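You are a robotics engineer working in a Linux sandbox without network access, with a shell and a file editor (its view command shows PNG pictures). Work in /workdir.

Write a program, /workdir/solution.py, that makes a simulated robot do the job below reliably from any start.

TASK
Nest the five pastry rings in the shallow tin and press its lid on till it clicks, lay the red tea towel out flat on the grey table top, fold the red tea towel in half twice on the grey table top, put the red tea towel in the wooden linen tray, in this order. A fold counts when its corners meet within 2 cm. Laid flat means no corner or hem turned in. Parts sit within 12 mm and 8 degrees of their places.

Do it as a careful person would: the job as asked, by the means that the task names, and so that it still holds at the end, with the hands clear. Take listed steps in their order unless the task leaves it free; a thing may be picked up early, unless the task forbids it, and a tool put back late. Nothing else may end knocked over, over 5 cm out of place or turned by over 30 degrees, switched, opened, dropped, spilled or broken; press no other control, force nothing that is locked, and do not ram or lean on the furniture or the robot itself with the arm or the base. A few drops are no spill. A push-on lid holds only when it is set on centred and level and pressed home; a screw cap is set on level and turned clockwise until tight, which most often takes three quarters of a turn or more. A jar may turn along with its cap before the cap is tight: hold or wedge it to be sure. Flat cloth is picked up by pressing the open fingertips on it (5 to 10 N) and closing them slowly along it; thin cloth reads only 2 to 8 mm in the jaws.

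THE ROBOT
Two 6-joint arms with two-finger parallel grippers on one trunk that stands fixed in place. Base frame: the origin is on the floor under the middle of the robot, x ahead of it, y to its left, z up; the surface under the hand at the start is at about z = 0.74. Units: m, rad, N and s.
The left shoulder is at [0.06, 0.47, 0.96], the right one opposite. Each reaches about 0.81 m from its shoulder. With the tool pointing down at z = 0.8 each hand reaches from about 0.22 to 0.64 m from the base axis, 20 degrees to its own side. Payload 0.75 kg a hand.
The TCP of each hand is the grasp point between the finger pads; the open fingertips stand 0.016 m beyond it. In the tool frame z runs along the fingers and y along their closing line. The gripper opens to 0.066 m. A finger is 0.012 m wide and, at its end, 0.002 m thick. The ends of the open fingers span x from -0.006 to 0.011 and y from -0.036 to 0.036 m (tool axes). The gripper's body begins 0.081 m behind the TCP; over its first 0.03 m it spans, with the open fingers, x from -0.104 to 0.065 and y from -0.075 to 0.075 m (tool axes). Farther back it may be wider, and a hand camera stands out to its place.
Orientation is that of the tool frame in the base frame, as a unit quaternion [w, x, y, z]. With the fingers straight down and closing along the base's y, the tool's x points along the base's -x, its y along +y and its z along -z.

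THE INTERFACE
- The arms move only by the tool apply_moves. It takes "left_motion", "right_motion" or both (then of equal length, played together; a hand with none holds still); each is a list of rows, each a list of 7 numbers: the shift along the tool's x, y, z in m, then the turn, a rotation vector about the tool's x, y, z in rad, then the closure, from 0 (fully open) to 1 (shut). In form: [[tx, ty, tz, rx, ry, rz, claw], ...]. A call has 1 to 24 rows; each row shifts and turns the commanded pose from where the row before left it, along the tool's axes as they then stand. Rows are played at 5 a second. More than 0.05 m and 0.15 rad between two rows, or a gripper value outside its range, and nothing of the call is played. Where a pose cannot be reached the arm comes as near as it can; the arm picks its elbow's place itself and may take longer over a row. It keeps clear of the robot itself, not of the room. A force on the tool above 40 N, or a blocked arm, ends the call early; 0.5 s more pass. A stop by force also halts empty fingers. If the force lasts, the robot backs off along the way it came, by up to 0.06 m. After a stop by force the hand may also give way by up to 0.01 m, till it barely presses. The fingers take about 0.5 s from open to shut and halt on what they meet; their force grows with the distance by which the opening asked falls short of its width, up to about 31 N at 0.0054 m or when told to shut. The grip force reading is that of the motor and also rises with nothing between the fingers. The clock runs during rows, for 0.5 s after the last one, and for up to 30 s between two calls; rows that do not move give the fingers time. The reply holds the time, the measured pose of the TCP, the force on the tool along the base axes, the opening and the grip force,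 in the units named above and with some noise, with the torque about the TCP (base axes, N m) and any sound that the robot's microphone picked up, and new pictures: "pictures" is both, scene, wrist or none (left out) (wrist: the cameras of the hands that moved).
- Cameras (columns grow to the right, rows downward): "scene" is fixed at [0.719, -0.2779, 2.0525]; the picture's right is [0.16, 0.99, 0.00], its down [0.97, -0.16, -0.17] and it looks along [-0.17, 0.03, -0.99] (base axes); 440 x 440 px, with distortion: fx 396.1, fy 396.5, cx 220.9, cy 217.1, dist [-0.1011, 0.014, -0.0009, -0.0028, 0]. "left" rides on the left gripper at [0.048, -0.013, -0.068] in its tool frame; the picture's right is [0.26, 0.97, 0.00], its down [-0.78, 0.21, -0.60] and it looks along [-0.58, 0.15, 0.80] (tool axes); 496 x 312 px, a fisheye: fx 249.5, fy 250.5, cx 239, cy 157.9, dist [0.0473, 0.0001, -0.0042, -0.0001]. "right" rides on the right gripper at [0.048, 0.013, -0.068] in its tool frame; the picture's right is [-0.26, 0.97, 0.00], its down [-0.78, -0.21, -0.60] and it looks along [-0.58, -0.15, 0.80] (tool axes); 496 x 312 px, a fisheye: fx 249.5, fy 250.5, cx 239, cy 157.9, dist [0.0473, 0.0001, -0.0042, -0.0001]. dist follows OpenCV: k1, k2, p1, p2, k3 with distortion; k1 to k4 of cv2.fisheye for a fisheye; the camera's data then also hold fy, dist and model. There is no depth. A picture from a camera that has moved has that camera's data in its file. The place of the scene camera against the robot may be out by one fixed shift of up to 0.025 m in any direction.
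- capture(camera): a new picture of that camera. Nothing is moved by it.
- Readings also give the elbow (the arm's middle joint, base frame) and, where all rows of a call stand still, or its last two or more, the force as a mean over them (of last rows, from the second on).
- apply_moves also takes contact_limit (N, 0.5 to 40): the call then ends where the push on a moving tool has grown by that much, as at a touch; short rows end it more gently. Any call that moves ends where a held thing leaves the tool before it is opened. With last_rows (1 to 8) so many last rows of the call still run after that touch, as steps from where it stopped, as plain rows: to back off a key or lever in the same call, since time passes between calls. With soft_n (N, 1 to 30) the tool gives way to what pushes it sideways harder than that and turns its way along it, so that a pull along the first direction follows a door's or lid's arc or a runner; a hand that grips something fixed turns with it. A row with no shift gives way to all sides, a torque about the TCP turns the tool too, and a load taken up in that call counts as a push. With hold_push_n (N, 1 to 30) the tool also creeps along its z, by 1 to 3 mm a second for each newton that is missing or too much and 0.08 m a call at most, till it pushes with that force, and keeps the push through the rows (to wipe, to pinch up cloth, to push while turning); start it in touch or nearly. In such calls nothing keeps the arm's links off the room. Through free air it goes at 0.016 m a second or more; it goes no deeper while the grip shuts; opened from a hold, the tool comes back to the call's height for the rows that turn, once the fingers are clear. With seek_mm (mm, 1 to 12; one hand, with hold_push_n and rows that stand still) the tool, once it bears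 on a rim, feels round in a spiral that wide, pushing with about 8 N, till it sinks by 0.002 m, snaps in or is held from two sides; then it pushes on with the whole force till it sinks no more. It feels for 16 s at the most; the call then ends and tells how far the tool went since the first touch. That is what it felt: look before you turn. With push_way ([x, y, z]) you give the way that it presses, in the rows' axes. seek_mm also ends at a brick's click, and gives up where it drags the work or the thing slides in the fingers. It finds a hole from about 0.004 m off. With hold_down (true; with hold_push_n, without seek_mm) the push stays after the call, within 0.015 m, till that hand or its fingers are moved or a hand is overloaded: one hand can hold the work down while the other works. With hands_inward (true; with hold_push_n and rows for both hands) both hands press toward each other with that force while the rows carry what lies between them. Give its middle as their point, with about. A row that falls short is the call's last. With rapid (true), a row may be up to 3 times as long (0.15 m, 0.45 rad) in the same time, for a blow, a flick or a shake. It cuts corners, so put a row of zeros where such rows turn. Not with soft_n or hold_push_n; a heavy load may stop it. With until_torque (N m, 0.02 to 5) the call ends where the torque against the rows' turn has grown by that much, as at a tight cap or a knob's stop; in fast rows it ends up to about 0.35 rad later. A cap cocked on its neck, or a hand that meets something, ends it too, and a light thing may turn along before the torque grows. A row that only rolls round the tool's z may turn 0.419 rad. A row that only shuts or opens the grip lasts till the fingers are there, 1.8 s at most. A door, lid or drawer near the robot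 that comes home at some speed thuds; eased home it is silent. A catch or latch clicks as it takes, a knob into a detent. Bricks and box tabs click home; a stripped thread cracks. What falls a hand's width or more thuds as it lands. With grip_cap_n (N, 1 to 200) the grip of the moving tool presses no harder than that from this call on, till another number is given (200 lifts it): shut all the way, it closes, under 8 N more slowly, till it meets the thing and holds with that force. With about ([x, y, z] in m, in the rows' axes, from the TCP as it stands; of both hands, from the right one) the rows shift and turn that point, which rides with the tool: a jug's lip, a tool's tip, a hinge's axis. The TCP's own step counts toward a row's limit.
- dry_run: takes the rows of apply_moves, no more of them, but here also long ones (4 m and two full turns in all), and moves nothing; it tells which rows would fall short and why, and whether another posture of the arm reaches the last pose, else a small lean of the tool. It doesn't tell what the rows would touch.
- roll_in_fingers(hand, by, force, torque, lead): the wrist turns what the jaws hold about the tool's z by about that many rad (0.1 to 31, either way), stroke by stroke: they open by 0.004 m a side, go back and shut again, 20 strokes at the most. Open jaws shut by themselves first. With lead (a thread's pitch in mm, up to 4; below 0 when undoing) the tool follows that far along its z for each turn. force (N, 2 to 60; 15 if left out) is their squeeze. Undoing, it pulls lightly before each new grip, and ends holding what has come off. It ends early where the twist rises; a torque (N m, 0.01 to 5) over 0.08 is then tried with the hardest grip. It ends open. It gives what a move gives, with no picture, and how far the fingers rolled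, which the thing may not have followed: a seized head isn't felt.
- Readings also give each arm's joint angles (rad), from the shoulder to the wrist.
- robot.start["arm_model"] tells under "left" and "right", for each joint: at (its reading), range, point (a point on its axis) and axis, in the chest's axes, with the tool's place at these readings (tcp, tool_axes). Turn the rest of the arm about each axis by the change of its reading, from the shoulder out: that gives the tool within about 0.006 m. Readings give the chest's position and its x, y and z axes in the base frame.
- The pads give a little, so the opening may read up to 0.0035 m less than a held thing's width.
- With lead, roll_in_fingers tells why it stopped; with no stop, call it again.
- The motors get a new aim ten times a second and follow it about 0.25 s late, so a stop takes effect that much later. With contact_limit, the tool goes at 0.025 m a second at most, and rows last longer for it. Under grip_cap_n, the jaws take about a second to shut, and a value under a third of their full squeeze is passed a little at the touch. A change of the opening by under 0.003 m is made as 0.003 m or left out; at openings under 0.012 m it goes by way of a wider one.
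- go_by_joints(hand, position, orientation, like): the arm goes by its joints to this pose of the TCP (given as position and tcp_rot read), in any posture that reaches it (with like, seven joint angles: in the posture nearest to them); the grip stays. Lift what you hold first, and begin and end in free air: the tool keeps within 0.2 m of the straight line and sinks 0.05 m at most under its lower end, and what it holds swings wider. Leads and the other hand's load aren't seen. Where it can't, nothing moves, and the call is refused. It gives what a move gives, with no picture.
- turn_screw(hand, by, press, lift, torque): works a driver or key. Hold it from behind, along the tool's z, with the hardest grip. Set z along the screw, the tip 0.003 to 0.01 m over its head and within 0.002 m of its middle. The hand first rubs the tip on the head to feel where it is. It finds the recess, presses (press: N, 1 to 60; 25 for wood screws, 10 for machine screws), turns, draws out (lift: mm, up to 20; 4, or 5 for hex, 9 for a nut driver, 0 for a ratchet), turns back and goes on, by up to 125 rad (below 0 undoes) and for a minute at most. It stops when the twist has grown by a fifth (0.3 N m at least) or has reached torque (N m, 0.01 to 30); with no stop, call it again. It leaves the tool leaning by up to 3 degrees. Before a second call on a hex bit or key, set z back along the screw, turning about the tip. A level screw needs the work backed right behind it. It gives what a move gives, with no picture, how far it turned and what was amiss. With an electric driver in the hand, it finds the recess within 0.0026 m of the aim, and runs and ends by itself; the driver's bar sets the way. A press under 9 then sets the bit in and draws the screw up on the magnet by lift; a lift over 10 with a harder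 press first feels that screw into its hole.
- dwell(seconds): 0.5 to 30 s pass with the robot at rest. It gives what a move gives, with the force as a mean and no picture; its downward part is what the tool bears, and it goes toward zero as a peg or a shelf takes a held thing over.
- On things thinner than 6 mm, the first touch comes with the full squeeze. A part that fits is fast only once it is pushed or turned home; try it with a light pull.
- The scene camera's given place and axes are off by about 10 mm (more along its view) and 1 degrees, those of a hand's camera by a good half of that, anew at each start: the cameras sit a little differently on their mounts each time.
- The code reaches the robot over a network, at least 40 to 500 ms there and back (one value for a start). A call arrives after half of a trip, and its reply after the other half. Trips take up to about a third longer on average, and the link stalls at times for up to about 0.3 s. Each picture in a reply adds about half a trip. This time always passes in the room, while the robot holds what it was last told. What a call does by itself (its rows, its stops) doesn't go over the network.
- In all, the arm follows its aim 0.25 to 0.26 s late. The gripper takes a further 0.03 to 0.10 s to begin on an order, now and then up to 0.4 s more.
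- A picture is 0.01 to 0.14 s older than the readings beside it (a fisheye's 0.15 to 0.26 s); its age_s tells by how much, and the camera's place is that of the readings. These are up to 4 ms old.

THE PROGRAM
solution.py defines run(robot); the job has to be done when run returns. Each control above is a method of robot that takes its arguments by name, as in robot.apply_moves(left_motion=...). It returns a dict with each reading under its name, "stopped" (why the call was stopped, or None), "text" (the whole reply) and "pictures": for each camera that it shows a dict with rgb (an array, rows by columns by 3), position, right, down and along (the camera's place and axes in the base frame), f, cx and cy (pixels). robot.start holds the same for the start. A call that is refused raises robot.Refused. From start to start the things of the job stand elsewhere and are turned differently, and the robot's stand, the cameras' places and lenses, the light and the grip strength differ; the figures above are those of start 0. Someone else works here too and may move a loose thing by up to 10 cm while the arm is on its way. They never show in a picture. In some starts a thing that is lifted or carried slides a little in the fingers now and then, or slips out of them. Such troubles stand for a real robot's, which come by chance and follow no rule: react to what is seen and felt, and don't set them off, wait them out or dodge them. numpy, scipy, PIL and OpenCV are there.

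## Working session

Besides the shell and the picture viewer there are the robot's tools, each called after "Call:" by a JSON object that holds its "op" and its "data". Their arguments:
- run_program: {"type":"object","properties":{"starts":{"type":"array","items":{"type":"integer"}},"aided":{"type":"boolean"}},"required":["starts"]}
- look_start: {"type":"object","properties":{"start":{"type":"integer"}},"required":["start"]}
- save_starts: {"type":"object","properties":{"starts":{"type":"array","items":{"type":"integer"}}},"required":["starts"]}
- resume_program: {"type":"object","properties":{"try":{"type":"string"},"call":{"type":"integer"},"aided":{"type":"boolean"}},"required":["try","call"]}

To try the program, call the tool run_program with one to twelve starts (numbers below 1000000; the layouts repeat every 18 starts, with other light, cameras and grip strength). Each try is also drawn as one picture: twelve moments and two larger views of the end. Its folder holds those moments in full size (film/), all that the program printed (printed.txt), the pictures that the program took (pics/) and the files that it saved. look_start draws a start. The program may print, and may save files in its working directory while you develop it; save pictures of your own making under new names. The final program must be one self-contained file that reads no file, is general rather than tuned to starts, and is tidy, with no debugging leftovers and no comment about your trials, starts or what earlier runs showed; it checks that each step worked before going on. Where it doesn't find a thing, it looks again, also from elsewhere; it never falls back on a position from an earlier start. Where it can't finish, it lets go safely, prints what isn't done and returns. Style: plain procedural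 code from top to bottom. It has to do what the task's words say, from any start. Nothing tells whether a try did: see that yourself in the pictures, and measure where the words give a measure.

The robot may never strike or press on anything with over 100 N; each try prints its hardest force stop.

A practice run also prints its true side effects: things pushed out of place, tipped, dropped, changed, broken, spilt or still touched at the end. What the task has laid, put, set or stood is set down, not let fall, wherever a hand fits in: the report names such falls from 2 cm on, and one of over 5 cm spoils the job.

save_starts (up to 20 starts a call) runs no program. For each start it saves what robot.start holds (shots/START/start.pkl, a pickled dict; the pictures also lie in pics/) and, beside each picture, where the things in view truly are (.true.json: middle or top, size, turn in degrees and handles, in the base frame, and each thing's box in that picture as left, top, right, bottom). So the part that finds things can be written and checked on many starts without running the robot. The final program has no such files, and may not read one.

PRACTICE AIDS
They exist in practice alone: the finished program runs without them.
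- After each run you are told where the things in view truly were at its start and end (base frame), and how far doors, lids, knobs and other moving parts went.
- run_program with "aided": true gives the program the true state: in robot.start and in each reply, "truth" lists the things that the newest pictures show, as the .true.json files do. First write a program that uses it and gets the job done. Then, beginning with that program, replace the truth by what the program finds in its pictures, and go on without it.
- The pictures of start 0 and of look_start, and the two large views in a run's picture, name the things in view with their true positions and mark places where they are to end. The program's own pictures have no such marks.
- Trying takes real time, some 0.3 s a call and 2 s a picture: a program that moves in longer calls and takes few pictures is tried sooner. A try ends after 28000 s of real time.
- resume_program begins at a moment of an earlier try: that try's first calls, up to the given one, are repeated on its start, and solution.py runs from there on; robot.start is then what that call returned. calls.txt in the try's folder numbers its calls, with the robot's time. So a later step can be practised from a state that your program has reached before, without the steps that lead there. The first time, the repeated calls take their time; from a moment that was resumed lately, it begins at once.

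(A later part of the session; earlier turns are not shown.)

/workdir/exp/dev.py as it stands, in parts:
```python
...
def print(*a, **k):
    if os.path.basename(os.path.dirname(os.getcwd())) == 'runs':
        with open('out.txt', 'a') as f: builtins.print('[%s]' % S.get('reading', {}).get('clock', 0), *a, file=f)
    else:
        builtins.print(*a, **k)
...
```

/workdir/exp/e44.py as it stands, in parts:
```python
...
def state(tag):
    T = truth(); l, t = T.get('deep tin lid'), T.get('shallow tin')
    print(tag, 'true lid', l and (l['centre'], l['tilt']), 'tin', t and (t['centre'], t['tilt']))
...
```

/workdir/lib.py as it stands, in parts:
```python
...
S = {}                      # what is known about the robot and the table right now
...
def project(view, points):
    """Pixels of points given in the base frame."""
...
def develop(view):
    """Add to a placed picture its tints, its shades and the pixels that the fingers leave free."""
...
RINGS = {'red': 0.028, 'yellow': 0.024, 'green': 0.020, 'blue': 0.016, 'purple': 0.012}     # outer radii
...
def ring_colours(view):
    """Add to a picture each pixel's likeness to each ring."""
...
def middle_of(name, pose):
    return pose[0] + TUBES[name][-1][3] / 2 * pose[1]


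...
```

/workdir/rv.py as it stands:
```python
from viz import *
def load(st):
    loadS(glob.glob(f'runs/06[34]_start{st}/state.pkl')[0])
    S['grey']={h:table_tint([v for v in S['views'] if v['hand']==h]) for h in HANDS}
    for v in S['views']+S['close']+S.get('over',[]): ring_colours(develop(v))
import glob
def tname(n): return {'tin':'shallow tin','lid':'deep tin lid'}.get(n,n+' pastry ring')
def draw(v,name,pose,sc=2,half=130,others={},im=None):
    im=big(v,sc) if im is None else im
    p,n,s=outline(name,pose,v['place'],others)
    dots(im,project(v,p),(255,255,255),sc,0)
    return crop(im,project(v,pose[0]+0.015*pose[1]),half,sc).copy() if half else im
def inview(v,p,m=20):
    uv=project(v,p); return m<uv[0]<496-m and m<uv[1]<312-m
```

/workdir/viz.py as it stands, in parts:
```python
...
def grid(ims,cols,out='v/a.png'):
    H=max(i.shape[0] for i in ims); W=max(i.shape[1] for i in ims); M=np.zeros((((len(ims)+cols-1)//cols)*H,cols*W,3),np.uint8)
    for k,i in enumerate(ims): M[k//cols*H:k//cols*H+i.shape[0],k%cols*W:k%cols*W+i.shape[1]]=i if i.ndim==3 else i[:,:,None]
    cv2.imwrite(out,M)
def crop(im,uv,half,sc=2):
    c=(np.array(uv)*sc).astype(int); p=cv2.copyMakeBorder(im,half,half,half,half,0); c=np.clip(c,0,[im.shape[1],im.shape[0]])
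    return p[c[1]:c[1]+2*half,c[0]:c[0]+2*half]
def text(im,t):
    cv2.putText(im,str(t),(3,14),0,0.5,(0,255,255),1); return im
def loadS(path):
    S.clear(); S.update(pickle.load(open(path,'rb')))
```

Call:
{"op": "run_program", "data": {"starts": [36,38,40,42,43,44,47,48,49,50,51,53], "aided": true}}

```text
start 36: the program ran to its end; ended at 266 s after 124 calls; force stops 0; side effects: none; picture: runs/068_start36/film.png
truly, at the start (base frame, m): shallow tin middle [0.339, 0.064, 0.759], turned 12.0 degrees; purple pastry ring middle [0.43, 0.159, 0.767], turned 83.0 degrees; blue pastry ring middle [0.223, 0.054, 0.767], turned -85.0 degrees; green pastry ring middle [0.226, 0.109, 0.767], turned 100.0 degrees; yellow pastry ring middle [0.298, 0.187, 0.767], turned 65.0 degrees; red pastry ring middle [0.439, 0.094, 0.767], turned 114.0 degrees; deep tin lid middle [0.594, 0.084, 0.772], turned 84.0 degrees; red tea towel middle [0.387, -0.171, 0.757], its own corners [[0.265, -0.097, 0.77], [0.3, -0.291, 0.741], [0.528, -0.259, 0.755], [0.511, -0.104, 0.741]], 25% lying open; grey table top top [0.548, -0.173, 0.74], turned -90.0 degrees; linen tray top [0.399, -0.49, 0.746], turned -100.0 degrees; pastry board middle [0.311, 0.111, 0.746], turned -85.0 degrees; wooden linen tray middle [0.399, -0.49, 0.757], turned -100.0 degrees; wooden coaster middle [0.548, 0.128, 0.744], turned -83.0 degrees
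truly, at the end (base frame, m): shallow tin middle [0.341, 0.059, 0.759], turned 12.0 degrees; deep tin lid middle [0.341, 0.059, 0.784], turned 34.0 degrees; red tea towel middle [0.387, -0.171, 0.757], its own corners [[0.265, -0.097, 0.77], [0.3, -0.291, 0.741], [0.528, -0.259, 0.755], [0.511, -0.104, 0.741]], 25% lying open; grey table top top [0.548, -0.173, 0.74], turned -90.0 degrees; linen tray top [0.399, -0.49, 0.746], turned -100.0 degrees; pastry board middle [0.311, 0.111, 0.746], turned -85.0 degrees; wooden coaster middle [0.548, 0.128, 0.744], turned -83.0 degrees; wooden linen tray middle [0.399, -0.49, 0.757], turned -100.0 degrees; blue washing tub middle [0.536, 0.331, 0.772], turned -89.0 degrees

start 38: the program ran to its end; ended at 271 s after 123 calls; force stops 0; side effects: none; picture: runs/068_start38/film.png
truly, at the start (base frame, m): shallow tin middle [0.259, 0.143, 0.759], turned 101.0 degrees; purple pastry ring middle [0.431, 0.162, 0.767], turned -24.0 degrees; blue pastry ring middle [0.413, 0.212, 0.767], turned 146.0 degrees; green pastry ring middle [0.266, 0.226, 0.767], turned 68.0 degrees; yellow pastry ring middle [0.345, 0.186, 0.767], turned -91.0 degrees; red pastry ring middle [0.366, 0.052, 0.767], turned 147.0 degrees; deep tin lid middle [0.546, 0.066, 0.773], turned -76.0 degrees; red tea towel middle [0.387, -0.171, 0.757], its own corners [[0.265, -0.097, 0.77], [0.3, -0.291, 0.741], [0.528, -0.259, 0.755], [0.511, -0.104, 0.741]], 25% lying open; grey table top top [0.548, -0.173, 0.74], turned -90.0 degrees; linen tray top [0.385, -0.451, 0.746], turned -92.0 degrees; pastry board middle [0.339, 0.131, 0.746], turned -91.0 degrees; wooden coaster middle [0.554, 0.122, 0.744], turned -100.0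 degrees; wooden linen tray middle [0.385, -0.451, 0.757], turned -92.0 degrees; blue washing tub middle [0.568, 0.342, 0.772], turned -90.0 degrees
truly, at the end (base frame, m): shallow tin middle [0.26, 0.143, 0.759], turned 101.0 degrees; purple pastry ring middle [0.263, 0.137, 0.771], turned -42.0 degrees; blue pastry ring middle [0.263, 0.138, 0.771], turned 124.0 degrees; green pastry ring middle [0.263, 0.138, 0.771], turned 60.0 degrees; yellow pastry ring middle [0.261, 0.139, 0.771], turned -102.0 degrees; red pastry ring middle [0.261, 0.142, 0.771], turned 146.0 degrees; deep tin lid middle [0.612, -0.008, 0.767], turned -80.0 degrees; red tea towel middle [0.387, -0.171, 0.757], its own corners [[0.265, -0.097, 0.77], [0.3, -0.291, 0.741], [0.528, -0.259, 0.755], [0.511, -0.104, 0.741]], 25% lying open; grey table top top [0.548, -0.173, 0.74], turned -90.0 degrees; linen tray top [0.385, -0.451, 0.746], turned -92.0 degrees; wooden coaster middle [0.554, 0.122, 0.744], turned -100.0 degrees; candle leaflet middle [0.837, 0.057, 0.873], turned -90.0 degrees; pastry board middle [0.339, 0.131, 0.746], turned -91.0 degrees; wooden linen tray middle [0.385, -0.451, 0.757], turned -92.0 degrees; blue washing tub middle [0.568, 0.342, 0.772], turned -90.0 degrees

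start 40: the program ran to its end; ended at 306 s after 152 calls; force stops 0; side effects: none; picture: runs/068_start40/film.png
truly, at the start (base frame, m): shallow tin middle [0.366, 0.131, 0.759], turned -87.0 degrees; purple pastry ring middle [0.309, 0.199, 0.767], turned -61.0 degrees; blue pastry ring middle [0.534, 0.192, 0.756], turned -86.0 degrees; green pastry ring middle [0.241, 0.251, 0.767], turned 44.0 degrees; yellow pastry ring middle [0.401, 0.253, 0.767], turned -49.0 degrees; red pastry ring middle [0.449, 0.093, 0.767], turned -174.0 degrees; deep tin lid middle [0.62, 0.172, 0.775], turned 9.0 degrees; red tea towel middle [0.437, -0.121, 0.757], its own corners [[0.315, -0.047, 0.77], [0.35, -0.241, 0.741], [0.578, -0.209, 0.755], [0.561, -0.054, 0.741]], 25% lying open; grey table top top [0.598, -0.123, 0.74], turned -90.0 degrees; linen tray top [0.462, -0.46, 0.746], turned -82.0 degrees
truly, at the end (base frame, m): shallow tin middle [0.374, 0.129, 0.759], turned -90.0 degrees; deep tin lid middle [0.374, 0.129, 0.784], turned -11.0 degrees; red tea towel middle [0.437, -0.121, 0.757], its own corners [[0.315, -0.047, 0.77], [0.35, -0.241, 0.741], [0.578, -0.209, 0.755], [0.561, -0.054, 0.741]], 25% lying open; grey table top top [0.598, -0.123, 0.74], turned -90.0 degrees; linen tray top [0.462, -0.46, 0.746], turned -82.0 degrees; pastry board middle [0.364, 0.176, 0.746], turned -87.0 degrees; wooden coaster middle [0.612, 0.157, 0.744], turned -58.0 degrees; wooden linen tray middle [0.462, -0.46, 0.757], turned -82.0 degrees; blue washing tub middle [0.644, 0.381, 0.772], turned -88.0 degrees

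start 42: the program ran to its end; ended at 351 s after 171 calls; force stops 0; side effects: none; picture: runs/068_start42/film.png
truly, at the start (base frame, m): shallow tin middle [0.354, 0.111, 0.759], turned -103.0 degrees; purple pastry ring middle [0.514, 0.174, 0.752], turned -89.0 degrees; blue pastry ring middle [0.43, 0.274, 0.767], turned -86.0 degrees; green pastry ring middle [0.248, 0.197, 0.767], turned 59.0 degrees; yellow pastry ring middle [0.365, 0.294, 0.762], turned -95.0 degrees; red pastry ring middle [0.472, 0.095, 0.767], turned -122.0 degrees; deep tin lid middle [0.616, 0.169, 0.775], turned 26.0 degrees; red tea towel middle [0.437, -0.121, 0.757], its own corners [[0.315, -0.047, 0.77], [0.35, -0.241, 0.741], [0.578, -0.209, 0.755], [0.561, -0.054, 0.741]], 25% lying open; grey table top top [0.598, -0.123, 0.74], turned -90.0 degrees; linen tray top [0.451, -0.472, 0.746], turned -106.0 degrees; wooden linen tray middle [0.451, -0.472, 0.757], turned -106.0 degrees
truly, at the end (base frame, m): shallow tin middle [0.358, 0.111, 0.759], turned -103.0 degrees; deep tin lid middle [0.358, 0.111, 0.784], turned 4.0 degrees; red tea towel middle [0.437, -0.121, 0.757], its own corners [[0.315, -0.047, 0.77], [0.35, -0.241, 0.741], [0.578, -0.209, 0.755], [0.561, -0.054, 0.741]], 25% lying open; grey table top top [0.598, -0.123, 0.74], turned -90.0 degrees; linen tray top [0.451, -0.472, 0.746], turned -106.0 degrees; pastry board middle [0.361, 0.183, 0.746], turned -88.0 degrees; wooden coaster middle [0.593, 0.146, 0.744], turned -71.0 degrees; wooden linen tray middle [0.451, -0.472, 0.757], turned -106.0 degrees; blue washing tub middle [0.618, 0.392, 0.772], turned -90.0 degrees

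start 43: the program ran to its end; ended at 289 s after 137 calls; force stops 0; side effects: none; picture: runs/068_start43/film.png
truly, at the start (base frame, m): shallow tin middle [0.401, 0.094, 0.759], turned -3.0 degrees; purple pastry ring middle [0.465, 0.269, 0.767], turned 14.0 degrees; blue pastry ring middle [0.29, 0.167, 0.767], turned -96.0 degrees; green pastry ring middle [0.25, 0.262, 0.767], turned -18.0 degrees; yellow pastry ring middle [0.323, 0.269, 0.767], turned -131.0 degrees; red pastry ring middle [0.487, 0.156, 0.767], turned 73.0 degrees; deep tin lid middle [0.595, 0.187, 0.775], turned 37.0 degrees; red tea towel middle [0.437, -0.121, 0.757], its own corners [[0.315, -0.047, 0.77], [0.35, -0.241, 0.741], [0.578, -0.209, 0.755], [0.561, -0.054, 0.741]], 25% lying open; grey table top top [0.598, -0.123, 0.74], turned -90.0 degrees; linen tray top [0.422, -0.475, 0.746], turned -81.0 degrees; pastry board middle [0.378, 0.187, 0.746], turned -90.0 degrees; wooden linen tray middle [0.422, -0.475, 0.757], turned -81.0 degrees; wooden coaster middle [0.614, 0.172, 0.744], turned -68.0 degrees
truly, at the end (base frame, m): shallow tin middle [0.389, 0.14, 0.759], turned -6.0 degrees; deep tin lid middle [0.389, 0.14, 0.784], turned 18.0 degrees; red tea towel middle [0.437, -0.121, 0.757], its own corners [[0.315, -0.047, 0.77], [0.35, -0.241, 0.741], [0.578, -0.209, 0.755], [0.561, -0.054, 0.741]], 25% lying open; grey table top top [0.598, -0.123, 0.74], turned -90.0 degrees; linen tray top [0.422, -0.475, 0.746], turned -81.0 degrees; pastry board middle [0.378, 0.187, 0.746], turned -90.0 degrees; wooden coaster middle [0.615, 0.172, 0.744], turned -68.0 degrees; wooden linen tray middle [0.422, -0.475, 0.757], turned -81.0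 degrees; blue washing tub middle [0.632, 0.391, 0.772], turned -90.0 degrees

start 44: the program ran to its end; ended at 289 s after 129 calls; force stops 0; side effects: none; picture: runs/068_start44/film.png
truly, at the start (base frame, m): shallow tin middle [0.366, 0.179, 0.759], turned -88.0 degrees; purple pastry ring middle [0.493, 0.307, 0.767], turned 92.0 degrees; blue pastry ring middle [0.278, 0.152, 0.767], turned 23.0 degrees; green pastry ring middle [0.437, 0.336, 0.762], turned 56.0 degrees; yellow pastry ring middle [0.27, 0.272, 0.767], turned -86.0 degrees; red pastry ring middle [0.499, 0.171, 0.767], turned -44.0 degrees; deep tin lid middle [0.632, 0.175, 0.773], turned -2.0 degrees; red tea towel middle [0.437, -0.071, 0.757], its own corners [[0.315, 0.003, 0.77], [0.35, -0.191, 0.741], [0.578, -0.159, 0.755], [0.561, -0.004, 0.741]], 25% lying open; grey table top top [0.598, -0.073, 0.74], turned -90.0 degrees; linen tray top [0.421, -0.427, 0.746], turned -108.0 degrees; pastry board middle [0.364, 0.224, 0.746], turned -88.0 degrees; wooden coaster middle [0.572, 0.179, 0.744], turned -100.0 degrees
truly, at the end (base frame, m): shallow tin middle [0.368, 0.175, 0.759], turned -89.0 degrees; deep tin lid middle [0.368, 0.175, 0.784], turned 11.0 degrees; red tea towel middle [0.437, -0.071, 0.757], its own corners [[0.315, 0.003, 0.77], [0.35, -0.191, 0.741], [0.578, -0.159, 0.755], [0.561, -0.004, 0.741]], 25% lying open; grey table top top [0.598, -0.073, 0.74], turned -90.0 degrees; linen tray top [0.421, -0.427, 0.746], turned -108.0 degrees; pastry board middle [0.364, 0.223, 0.746], turned -88.0 degrees; wooden coaster middle [0.571, 0.179, 0.744], turned -100.0 degrees; wooden linen tray middle [0.421, -0.427, 0.757],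 turned -108.0 degrees; blue washing tub middle [0.64, 0.438, 0.772], turned -89.0 degrees

start 47: the program ran to its end; ended at 265 s after 130 calls; force stops 0; side effects: none; picture: runs/068_start47/film.png
truly, at the start (base frame, m): shallow tin middle [0.332, 0.1, 0.759], turned 13.0 degrees; purple pastry ring middle [0.261, 0.174, 0.767], turned -63.0 degrees; blue pastry ring middle [0.249, 0.092, 0.767], turned -169.0 degrees; green pastry ring middle [0.375, 0.183, 0.767], turned -49.0 degrees; yellow pastry ring middle [0.377, 0.275, 0.762], turned -71.0 degrees; red pastry ring middle [0.484, 0.217, 0.767], turned 163.0 degrees; deep tin lid middle [0.629, 0.218, 0.771], turned -122.0 degrees; red tea towel middle [0.437, -0.121, 0.757], its own corners [[0.315, -0.047, 0.77], [0.35, -0.241, 0.741], [0.578, -0.209, 0.755], [0.561, -0.054, 0.741]], 25% lying open; grey table top top [0.598, -0.123, 0.74], turned -90.0 degrees; linen tray top [0.441, -0.479, 0.746], turned -88.0 degrees; pastry board middle [0.363, 0.165, 0.746], turned -92.0 degrees; wooden linen tray middle [0.441, -0.479, 0.757], turned -88.0 degrees; wooden coaster middle [0.583, 0.167, 0.744], turned -92.0 degrees
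truly, at the end (base frame, m): shallow tin middle [0.334, 0.094, 0.759], turned 17.0 degrees; deep tin lid middle [0.334, 0.094, 0.784], turned -152.0 degrees; red tea towel middle [0.437, -0.121, 0.757], its own corners [[0.315, -0.047, 0.77], [0.35, -0.241, 0.741], [0.578, -0.209, 0.755], [0.561, -0.054, 0.741]], 25% lying open; grey table top top [0.598, -0.123, 0.74], turned -90.0 degrees; linen tray top [0.441, -0.479, 0.746], turned -88.0 degrees; pastry board middle [0.363, 0.165, 0.746], turned -92.0 degrees; wooden coaster middle [0.582, 0.167, 0.744], turned -91.0 degrees; wooden linen tray middle [0.441, -0.479, 0.757], turned -88.0 degrees; blue washing tub middle [0.651, 0.38, 0.772], turned -91.0 degrees

start 48: the program ran to its end; ended at 400 s after 166 calls; force stops 0; side effects: pr ring2 is still touched; pr ring4 is still touched; picture: runs/068_start48/film.png
truly, at the start (base frame, m): shallow tin middle [0.381, 0.109, 0.759], turned 143.0 degrees; purple pastry ring middle [0.295, 0.259, 0.767], turned -95.0 degrees; blue pastry ring middle [0.294, 0.105, 0.767], turned 61.0 degrees; green pastry ring middle [0.239, 0.279, 0.763], turned -2.0 degrees; yellow pastry ring middle [0.378, 0.242, 0.767], turned 103.0 degrees; red pastry ring middle [0.262, 0.198, 0.767], turned 162.0 degrees; deep tin lid middle [0.567, 0.167, 0.775], turned -17.0 degrees; red tea towel middle [0.437, -0.121, 0.757], its own corners [[0.315, -0.047, 0.77], [0.35, -0.241, 0.741], [0.578, -0.209, 0.755], [0.561, -0.054, 0.741]], 25% lying open; grey table top top [0.598, -0.123, 0.74], turned -90.0 degrees; linen tray top [0.424, -0.471, 0.746], turned -84.0 degrees; pastry board middle [0.357, 0.174, 0.746], turned -94.0 degrees; wooden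 linen tray middle [0.424, -0.471, 0.757], turned -84.0 degrees; wooden coaster middle [0.59, 0.167, 0.744], turned -114.0 degrees
truly, at the end (base frame, m): shallow tin middle [0.388, 0.127, 0.759], turned 145.0 degrees; purple pastry ring middle [0.295, 0.259, 0.767], turned -95.0 degrees; blue pastry ring middle [0.297, 0.123, 0.767], turned -179.0 degrees; green pastry ring middle [0.34, 0.107, 0.911], turned 58.0 degrees; yellow pastry ring middle [0.292, 0.119, 0.767], turned -170.0 degrees; red pastry ring middle [0.341, 0.114, 0.911], turned -80.0 degrees; deep tin lid middle [0.567, 0.167, 0.775], turned -17.0 degrees; red tea towel middle [0.437, -0.121, 0.757], its own corners [[0.315, -0.047, 0.77], [0.35, -0.241, 0.741], [0.578, -0.209, 0.755], [0.561, -0.054, 0.741]], 25% lying open; grey table top top [0.598, -0.123, 0.74], turned -90.0 degrees; linen tray top [0.424, -0.471, 0.746], turned -84.0 degrees; pastry board middle [0.357, 0.174, 0.746], turned -94.0 degrees; wooden coaster middle [0.59, 0.167, 0.744], turned -114.0 degrees; wooden linen tray middle [0.424, -0.471, 0.757], turned -84.0 degrees; blue washing tub middle [0.605, 0.388, 0.772], turned -92.0 degrees

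start 49: the program ran to its end; ended at 253 s after 126 calls; force stops 0; side effects: none; picture: runs/068_start49/film.png
truly, at the start (base frame, m): shallow tin middle [0.378, 0.142, 0.759], turned -90.0 degrees; purple pastry ring middle [0.451, 0.268, 0.767], turned 160.0 degrees; blue pastry ring middle [0.286, 0.187, 0.767], turned -111.0 degrees; green pastry ring middle [0.247, 0.089, 0.762], turned 102.0 degrees; yellow pastry ring middle [0.368, 0.223, 0.767], turned 149.0 degrees; red pastry ring middle [0.498, 0.116, 0.767], turned -30.0 degrees; deep tin lid middle [0.548, 0.223, 0.771], turned 54.0 degrees; red tea towel middle [0.437, -0.121, 0.757], its own corners [[0.315, -0.047, 0.77], [0.35, -0.241, 0.741], [0.578, -0.209, 0.755], [0.561, -0.054, 0.741]], 25% lying open; grey table top top [0.598, -0.123, 0.74], turned -90.0 degrees; linen tray top [0.452, -0.434, 0.746], turned -78.0 degrees; pastry board middle [0.378, 0.187, 0.746], turned -90.0 degrees; wooden coaster middle [0.588, 0.167, 0.744], turned -90.0 degrees; blue washing tub middle [0.63, 0.388, 0.772], turned -91.0 degrees; wooden linen tray middle [0.452, -0.434, 0.757], turned -78.0 degrees
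truly, at the end (base frame, m): shallow tin middle [0.378, 0.141, 0.759], turned -91.0 degrees; deep tin lid middle [0.378, 0.141, 0.784], turned 35.0 degrees; red tea towel middle [0.437, -0.121, 0.757], its own corners [[0.315, -0.047, 0.77], [0.35, -0.241, 0.741], [0.578, -0.209, 0.755], [0.561, -0.054, 0.741]], 25% lying open; grey table top top [0.598, -0.123, 0.74], turned -90.0 degrees; linen tray top [0.452, -0.434, 0.746], turned -78.0 degrees; pastry board middle [0.378, 0.187, 0.746], turned -90.0 degrees; wooden coaster middle [0.588, 0.167, 0.744], turned -90.0 degrees; wooden linen tray middle [0.452, -0.434, 0.757], turned -78.0 degrees; blue washing tub middle [0.63, 0.388, 0.772], turned -91.0 degrees

start 50: the program ran to its end; ended at 261 s after 122 calls; force stops 0; side effects: none; picture: runs/068_start50/film.png
truly, at the start (base frame, m): shallow tin middle [0.374, 0.134, 0.759], turned -91.0 degrees; purple pastry ring middle [0.454, 0.172, 0.767], turned 32.0 degrees; blue pastry ring middle [0.269, 0.157, 0.767], turned 13.0 degrees; green pastry ring middle [0.257, 0.238, 0.767], turned -57.0 degrees; yellow pastry ring middle [0.352, 0.262, 0.767], turned -173.0 degrees; red pastry ring middle [0.489, 0.081, 0.764], turned 83.0 degrees; deep tin lid middle [0.638, 0.173, 0.774], turned -11.0 degrees; red tea towel middle [0.438, -0.12, 0.758], its own corners [[0.315, -0.048, 0.77], [0.348, -0.216, 0.777], [0.578, -0.209, 0.755], [0.561, -0.054, 0.741]], 24% lying open; grey table top top [0.598, -0.123, 0.74], turned -90.0 degrees; linen tray top [0.414, -0.355, 0.746], turned -96.0 degrees; pastry board middle [0.374, 0.179, 0.746], turned -91.0 degrees; wooden coaster middle [0.594, 0.201, 0.744], turned -122.0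 degrees; wooden linen tray middle [0.414, -0.355, 0.757], turned -96.0 degrees
truly, at the end (base frame, m): shallow tin middle [0.378, 0.129, 0.759], turned -91.0 degrees; deep tin lid middle [0.378, 0.129, 0.784], turned -2.0 degrees; red tea towel middle [0.438, -0.12, 0.758], its own corners [[0.315, -0.048, 0.77], [0.348, -0.216, 0.777], [0.578, -0.209, 0.755], [0.561, -0.054, 0.741]], 24% lying open; grey table top top [0.598, -0.123, 0.74], turned -90.0 degrees; linen tray top [0.414, -0.355, 0.746], turned -96.0 degrees; pastry board middle [0.375, 0.178, 0.746], turned -91.0 degrees; wooden coaster middle [0.594, 0.202, 0.744], turned -123.0 degrees; wooden linen tray middle [0.414, -0.355, 0.757], turned -96.0 degrees; blue washing tub middle [0.624, 0.388, 0.772], turned -91.0 degrees

start 51: the program ran to its end; ended at 307 s after 150 calls; force stops 0; side effects: none; picture: runs/068_start51/film.png
truly, at the start (base frame, m): shallow tin middle [0.456, 0.101, 0.759], turned 179.0 degrees; purple pastry ring middle [0.363, 0.207, 0.767], turned -46.0 degrees; blue pastry ring middle [0.27, 0.276, 0.767], turned -2.0 degrees; green pastry ring middle [0.26, 0.215, 0.767], turned 21.0 degrees; yellow pastry ring middle [0.406, 0.297, 0.763], turned -48.0 degrees; red pastry ring middle [0.496, 0.221, 0.767], turned -50.0 degrees; deep tin lid middle [0.637, 0.161, 0.772], turned -2.0 degrees; red tea towel middle [0.437, -0.121, 0.757], its own corners [[0.315, -0.047, 0.77], [0.35, -0.241, 0.741], [0.578, -0.209, 0.755], [0.561, -0.054, 0.741]], 25% lying open; grey table top top [0.598, -0.123, 0.74], turned -90.0 degrees; linen tray top [0.446, -0.436, 0.746], turned -113.0 degrees; wooden linen tray middle [0.446, -0.436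, 0.757], turned -113.0 degrees
truly, at the end (base frame, m): shallow tin middle [0.465, 0.119, 0.759], turned -178.0 degrees; deep tin lid middle [0.465, 0.119, 0.784], turned 5.0 degrees; red tea towel middle [0.437, -0.121, 0.757], its own corners [[0.315, -0.047, 0.77], [0.35, -0.241, 0.741], [0.578, -0.209, 0.755], [0.561, -0.054, 0.741]], 25% lying open; grey table top top [0.598, -0.123, 0.74], turned -90.0 degrees; linen tray top [0.446, -0.436, 0.746], turned -113.0 degrees; pastry board middle [0.378, 0.187, 0.746], turned -90.0 degrees; wooden coaster middle [0.608, 0.219, 0.744], turned -108.0 degrees; wooden linen tray middle [0.446, -0.436, 0.757], turned -113.0 degrees; blue washing tub middle [0.633, 0.384, 0.772], turned -91.0 degrees; candle leaflet middle [0.887, 0.107, 0.873], turned -90.0 degrees; blue letter candle middle [0.743, 0.199, 0.544], turned -90.0 degrees; red letter candle middle [0.743, 0.243, 0.544], turned -90.0 degrees

start 53: the program ran to its end; ended at 328 s after 146 calls; force stops 0; side effects: none; picture: runs/068_start53/film.png
truly, at the start (base frame, m): shallow tin middle [0.351, 0.115, 0.759], turned -113.0 degrees; purple pastry ring middle [0.408, 0.264, 0.767], turned 93.0 degrees; blue pastry ring middle [0.311, 0.223, 0.767], turned -107.0 degrees; green pastry ring middle [0.323, 0.294, 0.763], turned 176.0 degrees; yellow pastry ring middle [0.264, 0.131, 0.767], turned 3.0 degrees; red pastry ring middle [0.47, 0.163, 0.767], turned -60.0 degrees; deep tin lid middle [0.577, 0.113, 0.772], turned -107.0 degrees; red tea towel middle [0.437, -0.121, 0.757], its own corners [[0.315, -0.047, 0.77], [0.35, -0.241, 0.741], [0.578, -0.209, 0.755], [0.561, -0.054, 0.741]], 25% lying open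; grey table top top [0.598, -0.123, 0.74], turned -90.0 degrees; linen tray top [0.403, -0.376, 0.746], turned -85.0 degrees; pastry board middle [0.378, 0.187, 0.746], turned -90.0 degrees; wooden linen tray middle [0.403, -0.376, 0.757], turned -85.0 degrees
truly, at the end (base frame, m): shallow tin middle [0.352, 0.113, 0.759], turned -114.0 degrees; deep tin lid middle [0.352, 0.113, 0.784], turned -124.0 degrees; red tea towel middle [0.437, -0.121, 0.757], its own corners [[0.315, -0.047, 0.77], [0.35, -0.241, 0.741], [0.578, -0.209, 0.755], [0.561, -0.054, 0.741]], 25% lying open; grey table top top [0.598, -0.123, 0.74], turned -90.0 degrees; linen tray top [0.403, -0.376, 0.746], turned -85.0 degrees; pastry board middle [0.378, 0.187, 0.746], turned -90.0 degrees; wooden linen tray middle [0.403, -0.376, 0.757], turned -85.0 degrees; wooden coaster middle [0.607, 0.166, 0.744], turned -96.0 degrees; blue washing tub middle [0.647, 0.385, 0.772], turned -90.0 degrees
```

```bash
cd /workdir; for d in runs/068_*; do echo "== $d $(grep -c ' take ' $d/out.txt) takes; $(grep -E 'level|HEARD|DONE|Trouble|Error|fell short' $d/out.txt | cut -c1-80 | tr '\n' ' ')"; done
```

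```text
== runs/068_start36 6 takes; [23.1] level [ 0.     -0.0011  0.    ] [258.4] HEARD snap [266.0] DONE 
== runs/068_start38 6 takes; [23.0] level [ 0.     -0.0002  0.    ]     raise Trouble('a place is out of reach') <run_path>.Trouble: a place is out of reach 
== runs/068_start40 7 takes; [25.2] level [ 0.     -0.0106  0.    ] [298.6] HEARD snap [305.9] DONE 
== runs/068_start42 8 takes; [24.1] level [0.     0.0086 0.    ] [343.8] HEARD snap [350.9] DONE 
== runs/068_start43 6 takes; [23.4] level [0.     0.0103 0.    ] [281.6] HEARD snap [289.2] DONE 
== runs/068_start44 6 takes; [25.8] level [ 0.     -0.0035  0.    ] [280.6] HEARD snap [288.8] DONE 
== runs/068_start47 6 takes; [23.4] level [ 0.     -0.0024  0.    ] [257.4] HEARD snap [265.2] DONE 
== runs/068_start48 7 takes; [24.7] level [ 0.     -0.0108  0.    ]     if S['reading']['clock'] > S.get('limit', 1e9): raise RuntimeError('time lim RuntimeError: time limit 
== runs/068_start49 6 takes; [22.6] level [ 0.     -0.0043  0.    ] [245.5] HEARD snap [252.5] DONE 
== runs/068_start50 6 takes; [24.3] level [0.     0.0088 0.    ] [252.4] HEARD snap [260.7] DONE 
== runs/068_start51 6 takes; [24.1] level [ 0.     -0.0031  0.    ] [299.6] HEARD snap [306.8] DONE 
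== runs/068_start53 7 takes; [25.3] level [ 0.     -0.0045  0.    ] [319.3] HEARD snap [327.6] DONE 
```

```bash
cd /workdir && cut -c1-150 runs/068_start48/out.txt | head -70; echo; tail -32 runs/068_start38/out.txt | cut -c1-150; grep -E "tin" runs/068_start43/out.txt | head -8 | cut -c1-150
```

```text
[24.7] level [ 0.     -0.0108  0.    ]
[24.7] found red score 0.00 foot [262.2 200.5 752. ] tilt 0.9 true [0. 2. 0.] 0
[24.7] found yellow score 0.00 foot [377.4 244.6 752. ] tilt 2.8 true [-0.  3. -0.] 0
[24.7] found green score 0.00 foot [240.6 274.1 749.3] tilt 29.7 true [-2.  2. -1.] 28
[24.7] found blue score 0.00 foot [295.  106.5 752. ] tilt 2.5 true [ 1.  2. -0.] 0
[24.7] found purple score 0.00 foot [294.2 260.8 752.5] tilt 1.1 true [-1.  2.  0.] 0
[24.7] found tin score 0.00 foot [381.9 111.  751.3] tilt 0.9 true [ 1.  2. -1.] 0
[24.7] found lid score 0.00 foot [568.9 170.9 749.7] tilt 1.0 true [1. 4. 1.] 0
[48.7] confirm tin score 0.62 foot [382.  111.1 751.6] tilt 1.4 true [ 1.  2. -1.] 0
[48.7] tin depth 0.0314369592052558 tilt 1.4139068187107586
[55.5] confirm red score 0.54 foot [262.9 199.3 752.8] tilt 1.8 true [1. 2. 1.] 0
[55.5] take red hindrance 0.0 slack 0.2397837397092592 tilt 0.0
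[65.9] gap 0.0543 22.1
[68.4] held red score 0.57 foot [394.3 100.4 783.2] tilt 0.8 true [1. 2. 1.] 3 [0.0044 0.001  0.0386] [ 0.0045 -0.0024 -1.    ]
[68.4] target tin score 0.63 foot [382.3 111.1 751.6] tilt 0.0 true [ 1.  2. -1.] 0
[70.3] held red score 0.58 foot [382.5 110.7 773.3] tilt 0.5 true [1. 3. 1.] 2 [0.0049 0.0009 0.0384] [-0.0085 -0.0022 -1.    ]
[70.3] off [ 0.0467 -0.4129  2.9683]
[72.7] down [-1.3625  2.8391 -6.6811] [-3.2, 5.1, 2.3]
[73.8] down [ 1.0119 -0.5786  1.2597] [0.9, -0.1, 3.0]
[78.6] target red score 0.48 foot [383.7 110.7 756.3] tilt 0.0 true [1. 3. 0.] 0
[85.5] confirm yellow score 0.52 foot [377.6 245.5 754.1] tilt 0.7 true [-1.  3.  2.] 0
[85.5] take yellow hindrance 0.0 slack 0.501461058536118 tilt 0.0
[96.0] gap 0.0467 22.0
[98.5] held yellow score 0.49 foot [398.1  96.2 809.9] tilt 1.7 true [1. 3. 1.] 0 [0.001  0.0014 0.0368] [ 0.0376 -0.0141 -0.9992]
[98.5] target red score 0.47 foot [382.7 111.2 756.5] tilt 0.0 true [-0.  3.  0.] 0
[100.6] held yellow score 0.49 foot [383.2 111.  794.2] tilt 1.2 true [0. 3. 0.] 2 [0.0018 0.0011 0.0372] [ 0.0138 -0.002  -0.9999]
[100.6] off [ 0.49   -0.5277  2.5591]
[102.4] down [ 1.2239  0.1825 -0.5472] [8.5, -7.7, -3.2]
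[104.5] down [-0.9901  1.2971 -2.1466] [0.1, -0.6, 3.7]
[109.2] target yellow score 0.61 foot [382.1 112.5 755.6] tilt 0.0 true [ 1.  3. -0.] 0
[115.8] confirm green score 0.52 foot [240.6 274.7 751.1] tilt 28.2 true [-2.  2.  1.] 28
[115.8] take green hindrance 0.0 slack 0.16151083738255578 tilt 19.999999999999993
[129.5] gap 0.0391 22.5
[133.0] held green score 0.47 foot [401.8 103.  807.8] tilt 3.1 true [1. 2. 2.] 2 [-0.0072  0.0013  0.0355] [ 0.3895 -0.0141 -0.9209]
[133.0] target yellow score 0.81 foot [381.  113.4 755.6] tilt 0.0 true [-0.  3. -0.] 0
[134.8] held green score 0.36 foot [386.6 116.5 790.7] tilt 3.3 true [1. 3. 2.] 3 [-0.0062  0.0021  0.0356] [ 0.3535 -0.0421 -0.9345]
[136.2] held green score 0.32 foot [383.6 115.3 792.2] tilt 0.8 true [-0.  2.  2.] 2 [-0.0055  0.0012  0.0353] [ 0.3448 -0.0232 -0.9384]
[137.7] held green score 0.31 foot [383.6 116.  791.8] tilt 1.4 true [-0.  3.  2.] 0 [-0.0049  0.0011  0.0355] [ 0.3144 -0.0124 -0.9492]
[139.1] held green score 0.39 foot [379.8 114.8 790.6] tilt 1.8 true [0. 3. 3.] 1 [-0.0041  0.0014  0.0354] [ 0.2859 -0.0208 -0.958 ]
[139.1] off [-1.2203  1.0811 -0.0045]
[140.7] down [ 0.2784 -0.0878 -1.3827] [9.4, -10.8, -2.5]
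[142.8] down [-0.8086  0.8176 -3.4631] [1.2, -1.2, 3.6]
[152.4] target red score 0.35 foot [379.6 113.9 756.6] tilt 0.0 true [1. 2. 1.] 0
[158.6] confirm blue score 0.44 foot [297.2 106.2 750.3] tilt 2.6 true [ 3.  1. -2.] 0
[158.6] take blue hindrance 0.0 slack 0.5233988065354838 tilt 0.0
[174.3] gap 0.0315 21.4
[176.6] held blue score 0.06 foot [395.7 108.2 798.5] tilt 1.5 true [-4. 17. -1.] 3 [0.012  0.0062 0.0457] [-0.0213 -0.0043 -0.9998]
[176.6] held blue score 0.06 foot [395.6 108.1 798.5] tilt 1.5 true [-4. 17. -1.] 3 [0.012  0.0062 0.0458] [-0.0208 -0.0044 -0.9998]
[176.6] held blue score 0.06 foot [395.6 107.9 798.5] tilt 2.0 true [-4. 16. -0.] 3 [0.0119 0.006  0.0457] [-0.0303 -0.0035 -0.9995]
[176.6] held blue score 0.06 foot [395.6 107.9 798.5] tilt 2.0 true [-4. 16. -0.] 3 [0.0119 0.006  0.0457] [-0.0306 -0.0031 -0.9995]
[176.6] aside [0.2695 0.1455 0.7989] tilt 1.2615129155971891 lean 0.0 0.0
[209.2] confirm blue score 0.41 foot [266.8 151.4 752.9] tilt 2.7 true [0. 2. 1.] 0
[239.4] confirm blue score 0.43 foot [267.3 151.4 753.2] tilt 2.5 true [1. 2. 1.] 0
[239.4] take blue hindrance 0.0 slack 0.26614580636382085 tilt 0.0
[256.7] gap 0.0308 22.2
[259.2] held blue score 0.14 foot [395.5 101.5 800.5] tilt 0.8 true [ 8. -4.  3.] 4 [0.0012 0.002  0.0333] [ 0.0429  0.0114 -0.999 ]
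[259.2] held blue score 0.38 foot [392.3 105.4 796.5] tilt 5.5 true [ 3.  0. -2.] 4 [0.0061 0.0023 0.0375] [ 0.1321 -0.0004 -0.9912]
[259.2] target green score 0.46 foot [379.8 114.9 755.6] tilt 0.0 true [ 1.  3. -0.] 0
[261.3] held blue score 0.40 foot [381.1 111.6 785.7] tilt 4.7 true [ 4.  0. -3.] 8 [0.0036 0.0027 0.038 ] [ 0.2208 -0.0168 -0.9752]
[262.9] held blue score 0.44 foot [379.8 112.4 785.9] tilt 3.9 true [ 5. -1. -5.] 13 [0.0011 0.0031 0.0385] [ 0.292  -0.0375 -0.9557]
[264.5] held blue score 0.41 foot [379.4 114.7 785.7] tilt 1.2 true [ 5. -1. -6.] 18 [-0.0004  0.0031  0.0392] [ 0.322  -0.0391 -0.9459]
[264.5] off [-0.7382 -0.6563 -5.0314]
[265.9] down [ 0.4962 -1.0066 -0.3108] [-6.4, 8.3, 6.1]
[267.8] down [ 4.79   -4.0665 15.9404] [5.5, -5.9, 19.9]
[269.9] held blue score 0.41 foot [391.5 102.  805.3] tilt 0.8 true [ 5. -0. -7.] 19 [-0.0002  0.0033  0.0392] [ 0.3237 -0.038  -0.9454]
[269.9] target red score 0.61 foot [378.7 115.7 756.7] tilt 0.0 true [1. 3. 1.] 0
[271.8] held blue score 0.41 foot [380.6 115.3 789.2] tilt 0.7 true [ 5. -1. -7.] 19 [-0.0003  0.0029  0.0391] [ 0.327  -0.0261 -0.9447]
[271.8] off [ 0.5694 -0.1407 -1.6055]
[274.2] down [ 0.9477 -0.6783 -0.3074] [2.3, 1.5, 9.4]
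[276.1] down [ 4.8023 -3.0567 16.5254] [-2.4, 2.7, 22.2]

[190.9] held purple score 0.54 foot [282.4 120.  810. ] tilt 1.5 true [ 6.  0. -0.] 1 [0.0042 0.0001 0.037 ] [ 0.0181 -0.0131 -0.9998]
[190.9] target blue score 0.73 foot [269.3 138.3 754.9] tilt 0.0 true [ 6.  0. -1.] 0
[192.8] held purple score 0.54 foot [270.1 136.8 791.7] tilt 0.7 true [6. 1. 1.] 1 [0.0046 0.0002 0.037 ] [ 0.0013 -0.014  -0.9999]
[194.2] held purple score 0.55 foot [270.4 137.7 790.2] tilt 0.3 true [6. 1. 0.] 1 [0.0046 0.0003 0.0369] [ 0.0026 -0.0149 -0.9999]
[194.2] off [ 0.9933  0.1163 -0.1715]
[196.1] down [ 0.0987 -0.3694 -0.9376] [0.3, -1.0, 3.6]
[197.7] down [-0.2939 -0.34    0.0206] [1.5, -1.3, 3.0]
[202.1] target purple score 0.81 foot [269.  137.5 754.9] tilt 0.0 true [ 6.  1. -1.] 0
[208.3] confirm red score 0.45 foot [266.  141.7 757.2] tilt 1.8 true [5. 0. 1.] 0
[208.3] tin tin score 0.45 foot [266.  142.7 753.2] tilt 0.1 true [ 6. -0.  1.] 0
[215.8] confirm lid score 0.49 foot [553.4  72.7 746.2] tilt 10.8 true [ 7.  2. -1.] 11
[215.8] take lid hindrance 0.0 slack 0.15899444003051966 tilt 24.99999999999999
[227.2] gap 0.0 25.8
[234.9] confirm red score 0.43 foot [266.  142.1 756.9] tilt 0.9 true [5. 0. 1.] 0
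[234.9] tin tin score 0.43 foot [265.8 142.9 752.9] tilt 0.1 true [ 6. -0.  1.] 0
[242.3] confirm lid score 0.13 foot [551.7  62.8 744.2] tilt 11.6 true [-56.  74.   3.] 0
[271.0] confirm lid score 0.48 foot [618.2  -5.5 740.1] tilt 2.9 true [ 7.  2. -1.] 0
[271.0] Traceback (most recent call last):
  File "solution.py", line 1441, in run
    close_tin()
    ~~~~~~~~~^^
  File "solution.py", line 1303, in close_tin
    if S['things']['lid'][1][2] < 0.7 or not take('lid', top_grips('lid', KNOB[0], 0.005), KNOB[1]):
                                             ~~~~^^^^^^^^^^^^^^^^^^^^^^^^^^^^^^^^^^^^^^^^^^^^^^^^^^
  File "solution.py", line 1055, in take
    p, R = handiest(ARM, [(cost, pose, [at_height(pose[0], 0.85)]) for cost, pose in grips], hindrance(name, width))
           ~~~~~~~~^^^^^^^^^^^^^^^^^^^^^^^^^^^^^^^^^^^^^^^^^^^^^^^^^^^^^^^^^^^^^^^^^^^^^^^^^^^^^^^^^^^^^^^^^^^^^^^^^
  File "solution.py", line 312, in handiest
    raise Trouble('a place is out of reach')
<run_path>.Trouble: a place is out of reach

[271.0] saved state at call 123 clock 271.0
[23.4] found tin score 0.00 foot [400.2  97.5 749.6] tilt 0.9 true [-1.  4. -3.] 0
[48.6] confirm tin score 0.34 foot [401.2  98.2 749.2] tilt 9.1 true [ 12. -45.  -3.] 0
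[77.6] confirm tin score 0.62 foot [386.1 146.8 751.3] tilt 0.4 true [-2.  4. -1.] 0
[77.6] tin depth 0.05048797161577823 tilt 0.35666401315472573
[99.2] target tin score 0.66 foot [386.2 146.  751.3] tilt 0.0 true [-2.  3. -1.] 0
[241.8] tin tin score 0.56 foot [386.6 146.1 752.1] tilt 0.1 true [-1.  4. -0.] 0
[264.7] target tin score 0.67 foot [386.1 145.9 752.1] tilt 0.0 true [-2.  4. -0.] 0
```

View /workdir/runs/068_start48/film.png

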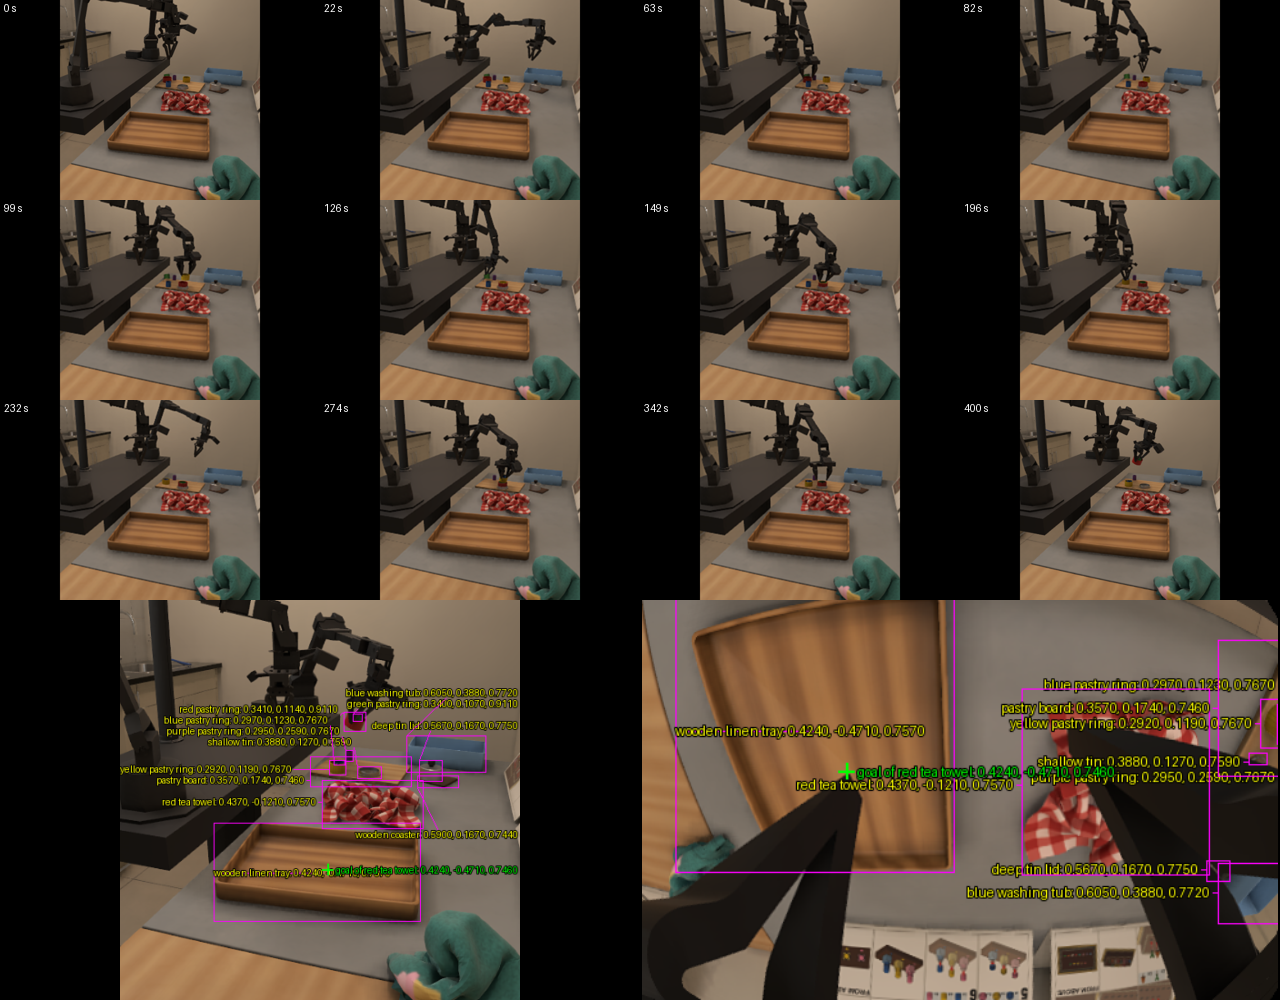

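```bash
cd /workdir && sed -n 70,110p runs/068_start48/out.txt | cut -c1-130; cat > t62.py <<'E'
from rv import *
import sys
loadS(sys.argv[1]+'/state.pkl'); ims=[]
for c in map(float,sys.argv[2:]):
    t=[t for t in S['trace'] if abs(t['clock']-c)<0.2][-1]; v=ring_colours(develop(dict(t['views'][-1])))
    uv=project(v,middle_of(t['name'],t['pose']))
    ims.append(text(crop(draw(v,t['name'],t['pose'],2,0),uv,190).copy(),'%s %s %.2f'%(t['what'],t['name'],t['score'])))
    if t['name'] in RINGS: ims.append(crop(cv2.resize((v[t['name']]*255).astype(np.uint8),None,fx=2,fy=2),uv,190))
grid(ims,6); print(S['grey'])
E
python3 t62.py runs/068_start48 136.2 158.6 176.6 209.2 259.2 262.9
```

```text
[276.1] down [ 4.8023 -3.0567 16.5254] [-2.4, 2.7, 22.2]
[278.2] held blue score 0.41 foot [387.8  98.9 805. ] tilt 0.9 true [ 5. -0. -6.] 19 [-0.0001  0.0028  0.0387] [ 0.3316 -0.019  -0
[278.2] target red score 0.57 foot [378.7 116.3 756.8] tilt 0.0 true [1. 3. 1.] 0
[280.0] held blue score 0.39 foot [380.7 115.8 790. ] tilt 0.8 true [ 5. -1. -6.] 18 [-0.0002  0.0026  0.0388] [ 0.3367 -0.0117 -0
[280.0] off [ 0.8061  0.5768 -0.8103]
[282.3] down [ 0.3625 -1.3094 -0.0026] [-3.1, 4.9, 8.2]
[284.2] down [ 3.8387 -3.3229 16.5059] [-5.4, 5.6, 22.5]
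[286.3] held blue score 0.38 foot [389.2 100.6 802.7] tilt 1.1 true [ 4.  0. -6.] 20 [-0.0001  0.0028  0.0388] [ 0.3366 -0.0144 -0
[286.3] target red score 0.56 foot [378.2 116.1 756.9] tilt 0.0 true [0. 3. 1.] 0
[288.1] held blue score 0.37 foot [379.7 116.1 790.4] tilt 0.2 true [ 5.  0. -7.] 19 [0.0001 0.0028 0.0384] [ 0.3368 -0.0134 -0.94
[288.1] off [-0.2581  1.0423 -0.4055]
[290.5] down [-0.5983  0.4953  0.2199] [-0.9, 3.9, 12.5]
[292.2] down [ 4.1417 -2.6584 16.5074] [-0.7, 2.2, 25.7]
[294.3] held blue score 0.39 foot [389.9 103.  803. ] tilt 1.4 true [ 5. -0. -5.] 20 [0.0004 0.0031 0.038 ] [ 0.3356 -0.0104 -0.94
[294.3] target green score 0.35 foot [373.3 120.  755.6] tilt 0.0 true [ 0.  3. -0.] 0
[296.4] held blue score 0.35 foot [370.2 117.6 789.8] tilt 0.1 true [ 5. -0. -6.] 19 [0.0003 0.0031 0.0386] [ 0.3331 -0.0128 -0.94
[298.0] held blue score 0.33 foot [374.7 121.2 790. ] tilt 0.4 true [ 5. -1. -6.] 19 [0.0002 0.0031 0.0386] [ 0.3341 -0.0133 -0.94
[299.8] held blue score 0.34 foot [370.9 122.8 785.4] tilt 1.4 true [ 5. -1. -7.] 20 [0.0003 0.0033 0.0388] [ 0.3283 -0.0206 -0.94
[301.8] held blue score 0.35 foot [373.6 119.7 792. ] tilt 0.3 true [ 6. -0. -6.] 19 [0.0003 0.0035 0.0389] [ 0.3277 -0.0238 -0.94
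[301.8] off [ 0.1934 -0.4208  0.8849]
[304.3] down [ 0.5617  0.2287 -1.0091] [-2.0, 1.1, 6.5]
[306.0] down [ 1.6895 -3.6895 13.9975] [-3.0, 4.5, 19.4]
[306.0] held blue score 0.21 foot [378.7 114.1 780.3] tilt 3.3 true [  8.  -3. -11.] 33 [-0.0023  0.0047  0.0385] [ 0.3581 -0.0223
[306.0] held blue score 0.26 foot [378.9 113.4 781.4] tilt 2.6 true [  9.  -4. -10.] 33 [-0.0026  0.0044  0.0373] [ 0.3427  0.    
[306.0] aside [0.2669 0.1425 0.7898] tilt 19.182814192089552 lean 0.0 0.0
[338.0] confirm green score 0.43 foot [372.7 126.9 757.6] tilt 1.8 true [1. 2. 2.] 0
[338.0] take green hindrance 2.714723220338555 slack 0.595208759884093 tilt 0.0
[350.3] gap 0.0 17.6
[358.3] confirm green score 0.41 foot [387.2 125.9 758.5] tilt 1.2 true [0. 3. 3.] 0
[358.3] take green hindrance 2.6442104363707593 slack 0.5574743330598527 tilt 0.0
[378.1] gap 0.0395 22.0
[382.4] held green score 0.43 foot [387.  100.7 795.7] tilt 0.9 true [1. 3. 1.] 4 [0.0047 0.0023 0.0299] [ 0.0189 -0.0232 -0.9996]
[382.4] target red score 0.01 foot [378.6 116.9 756.9] tilt 0.0 true [-11.  14. -38.] 4
[388.7] confirm red score 0.39 foot [379.1 113.2 771.4] tilt 17.5 true [ 11. -23. -27.] 2
[400.1] Traceback (most recent call last):
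  File "solution.py", line 1440, in run
    nest_rings()
    ~~~~~~~~~~^^
  File "solution.py", line 1274, in nest_rings
    insert(name, order[order.index(name) - 1])
    ~~~~~~^^^^^^^^^^^^^^^^^^^^^^^^^^^^^^^^^^^^
{'left': array([ 0.0724, -0.0836], dtype=float32), 'right': array([ 0.0827, -0.0975], dtype=float32)}
```

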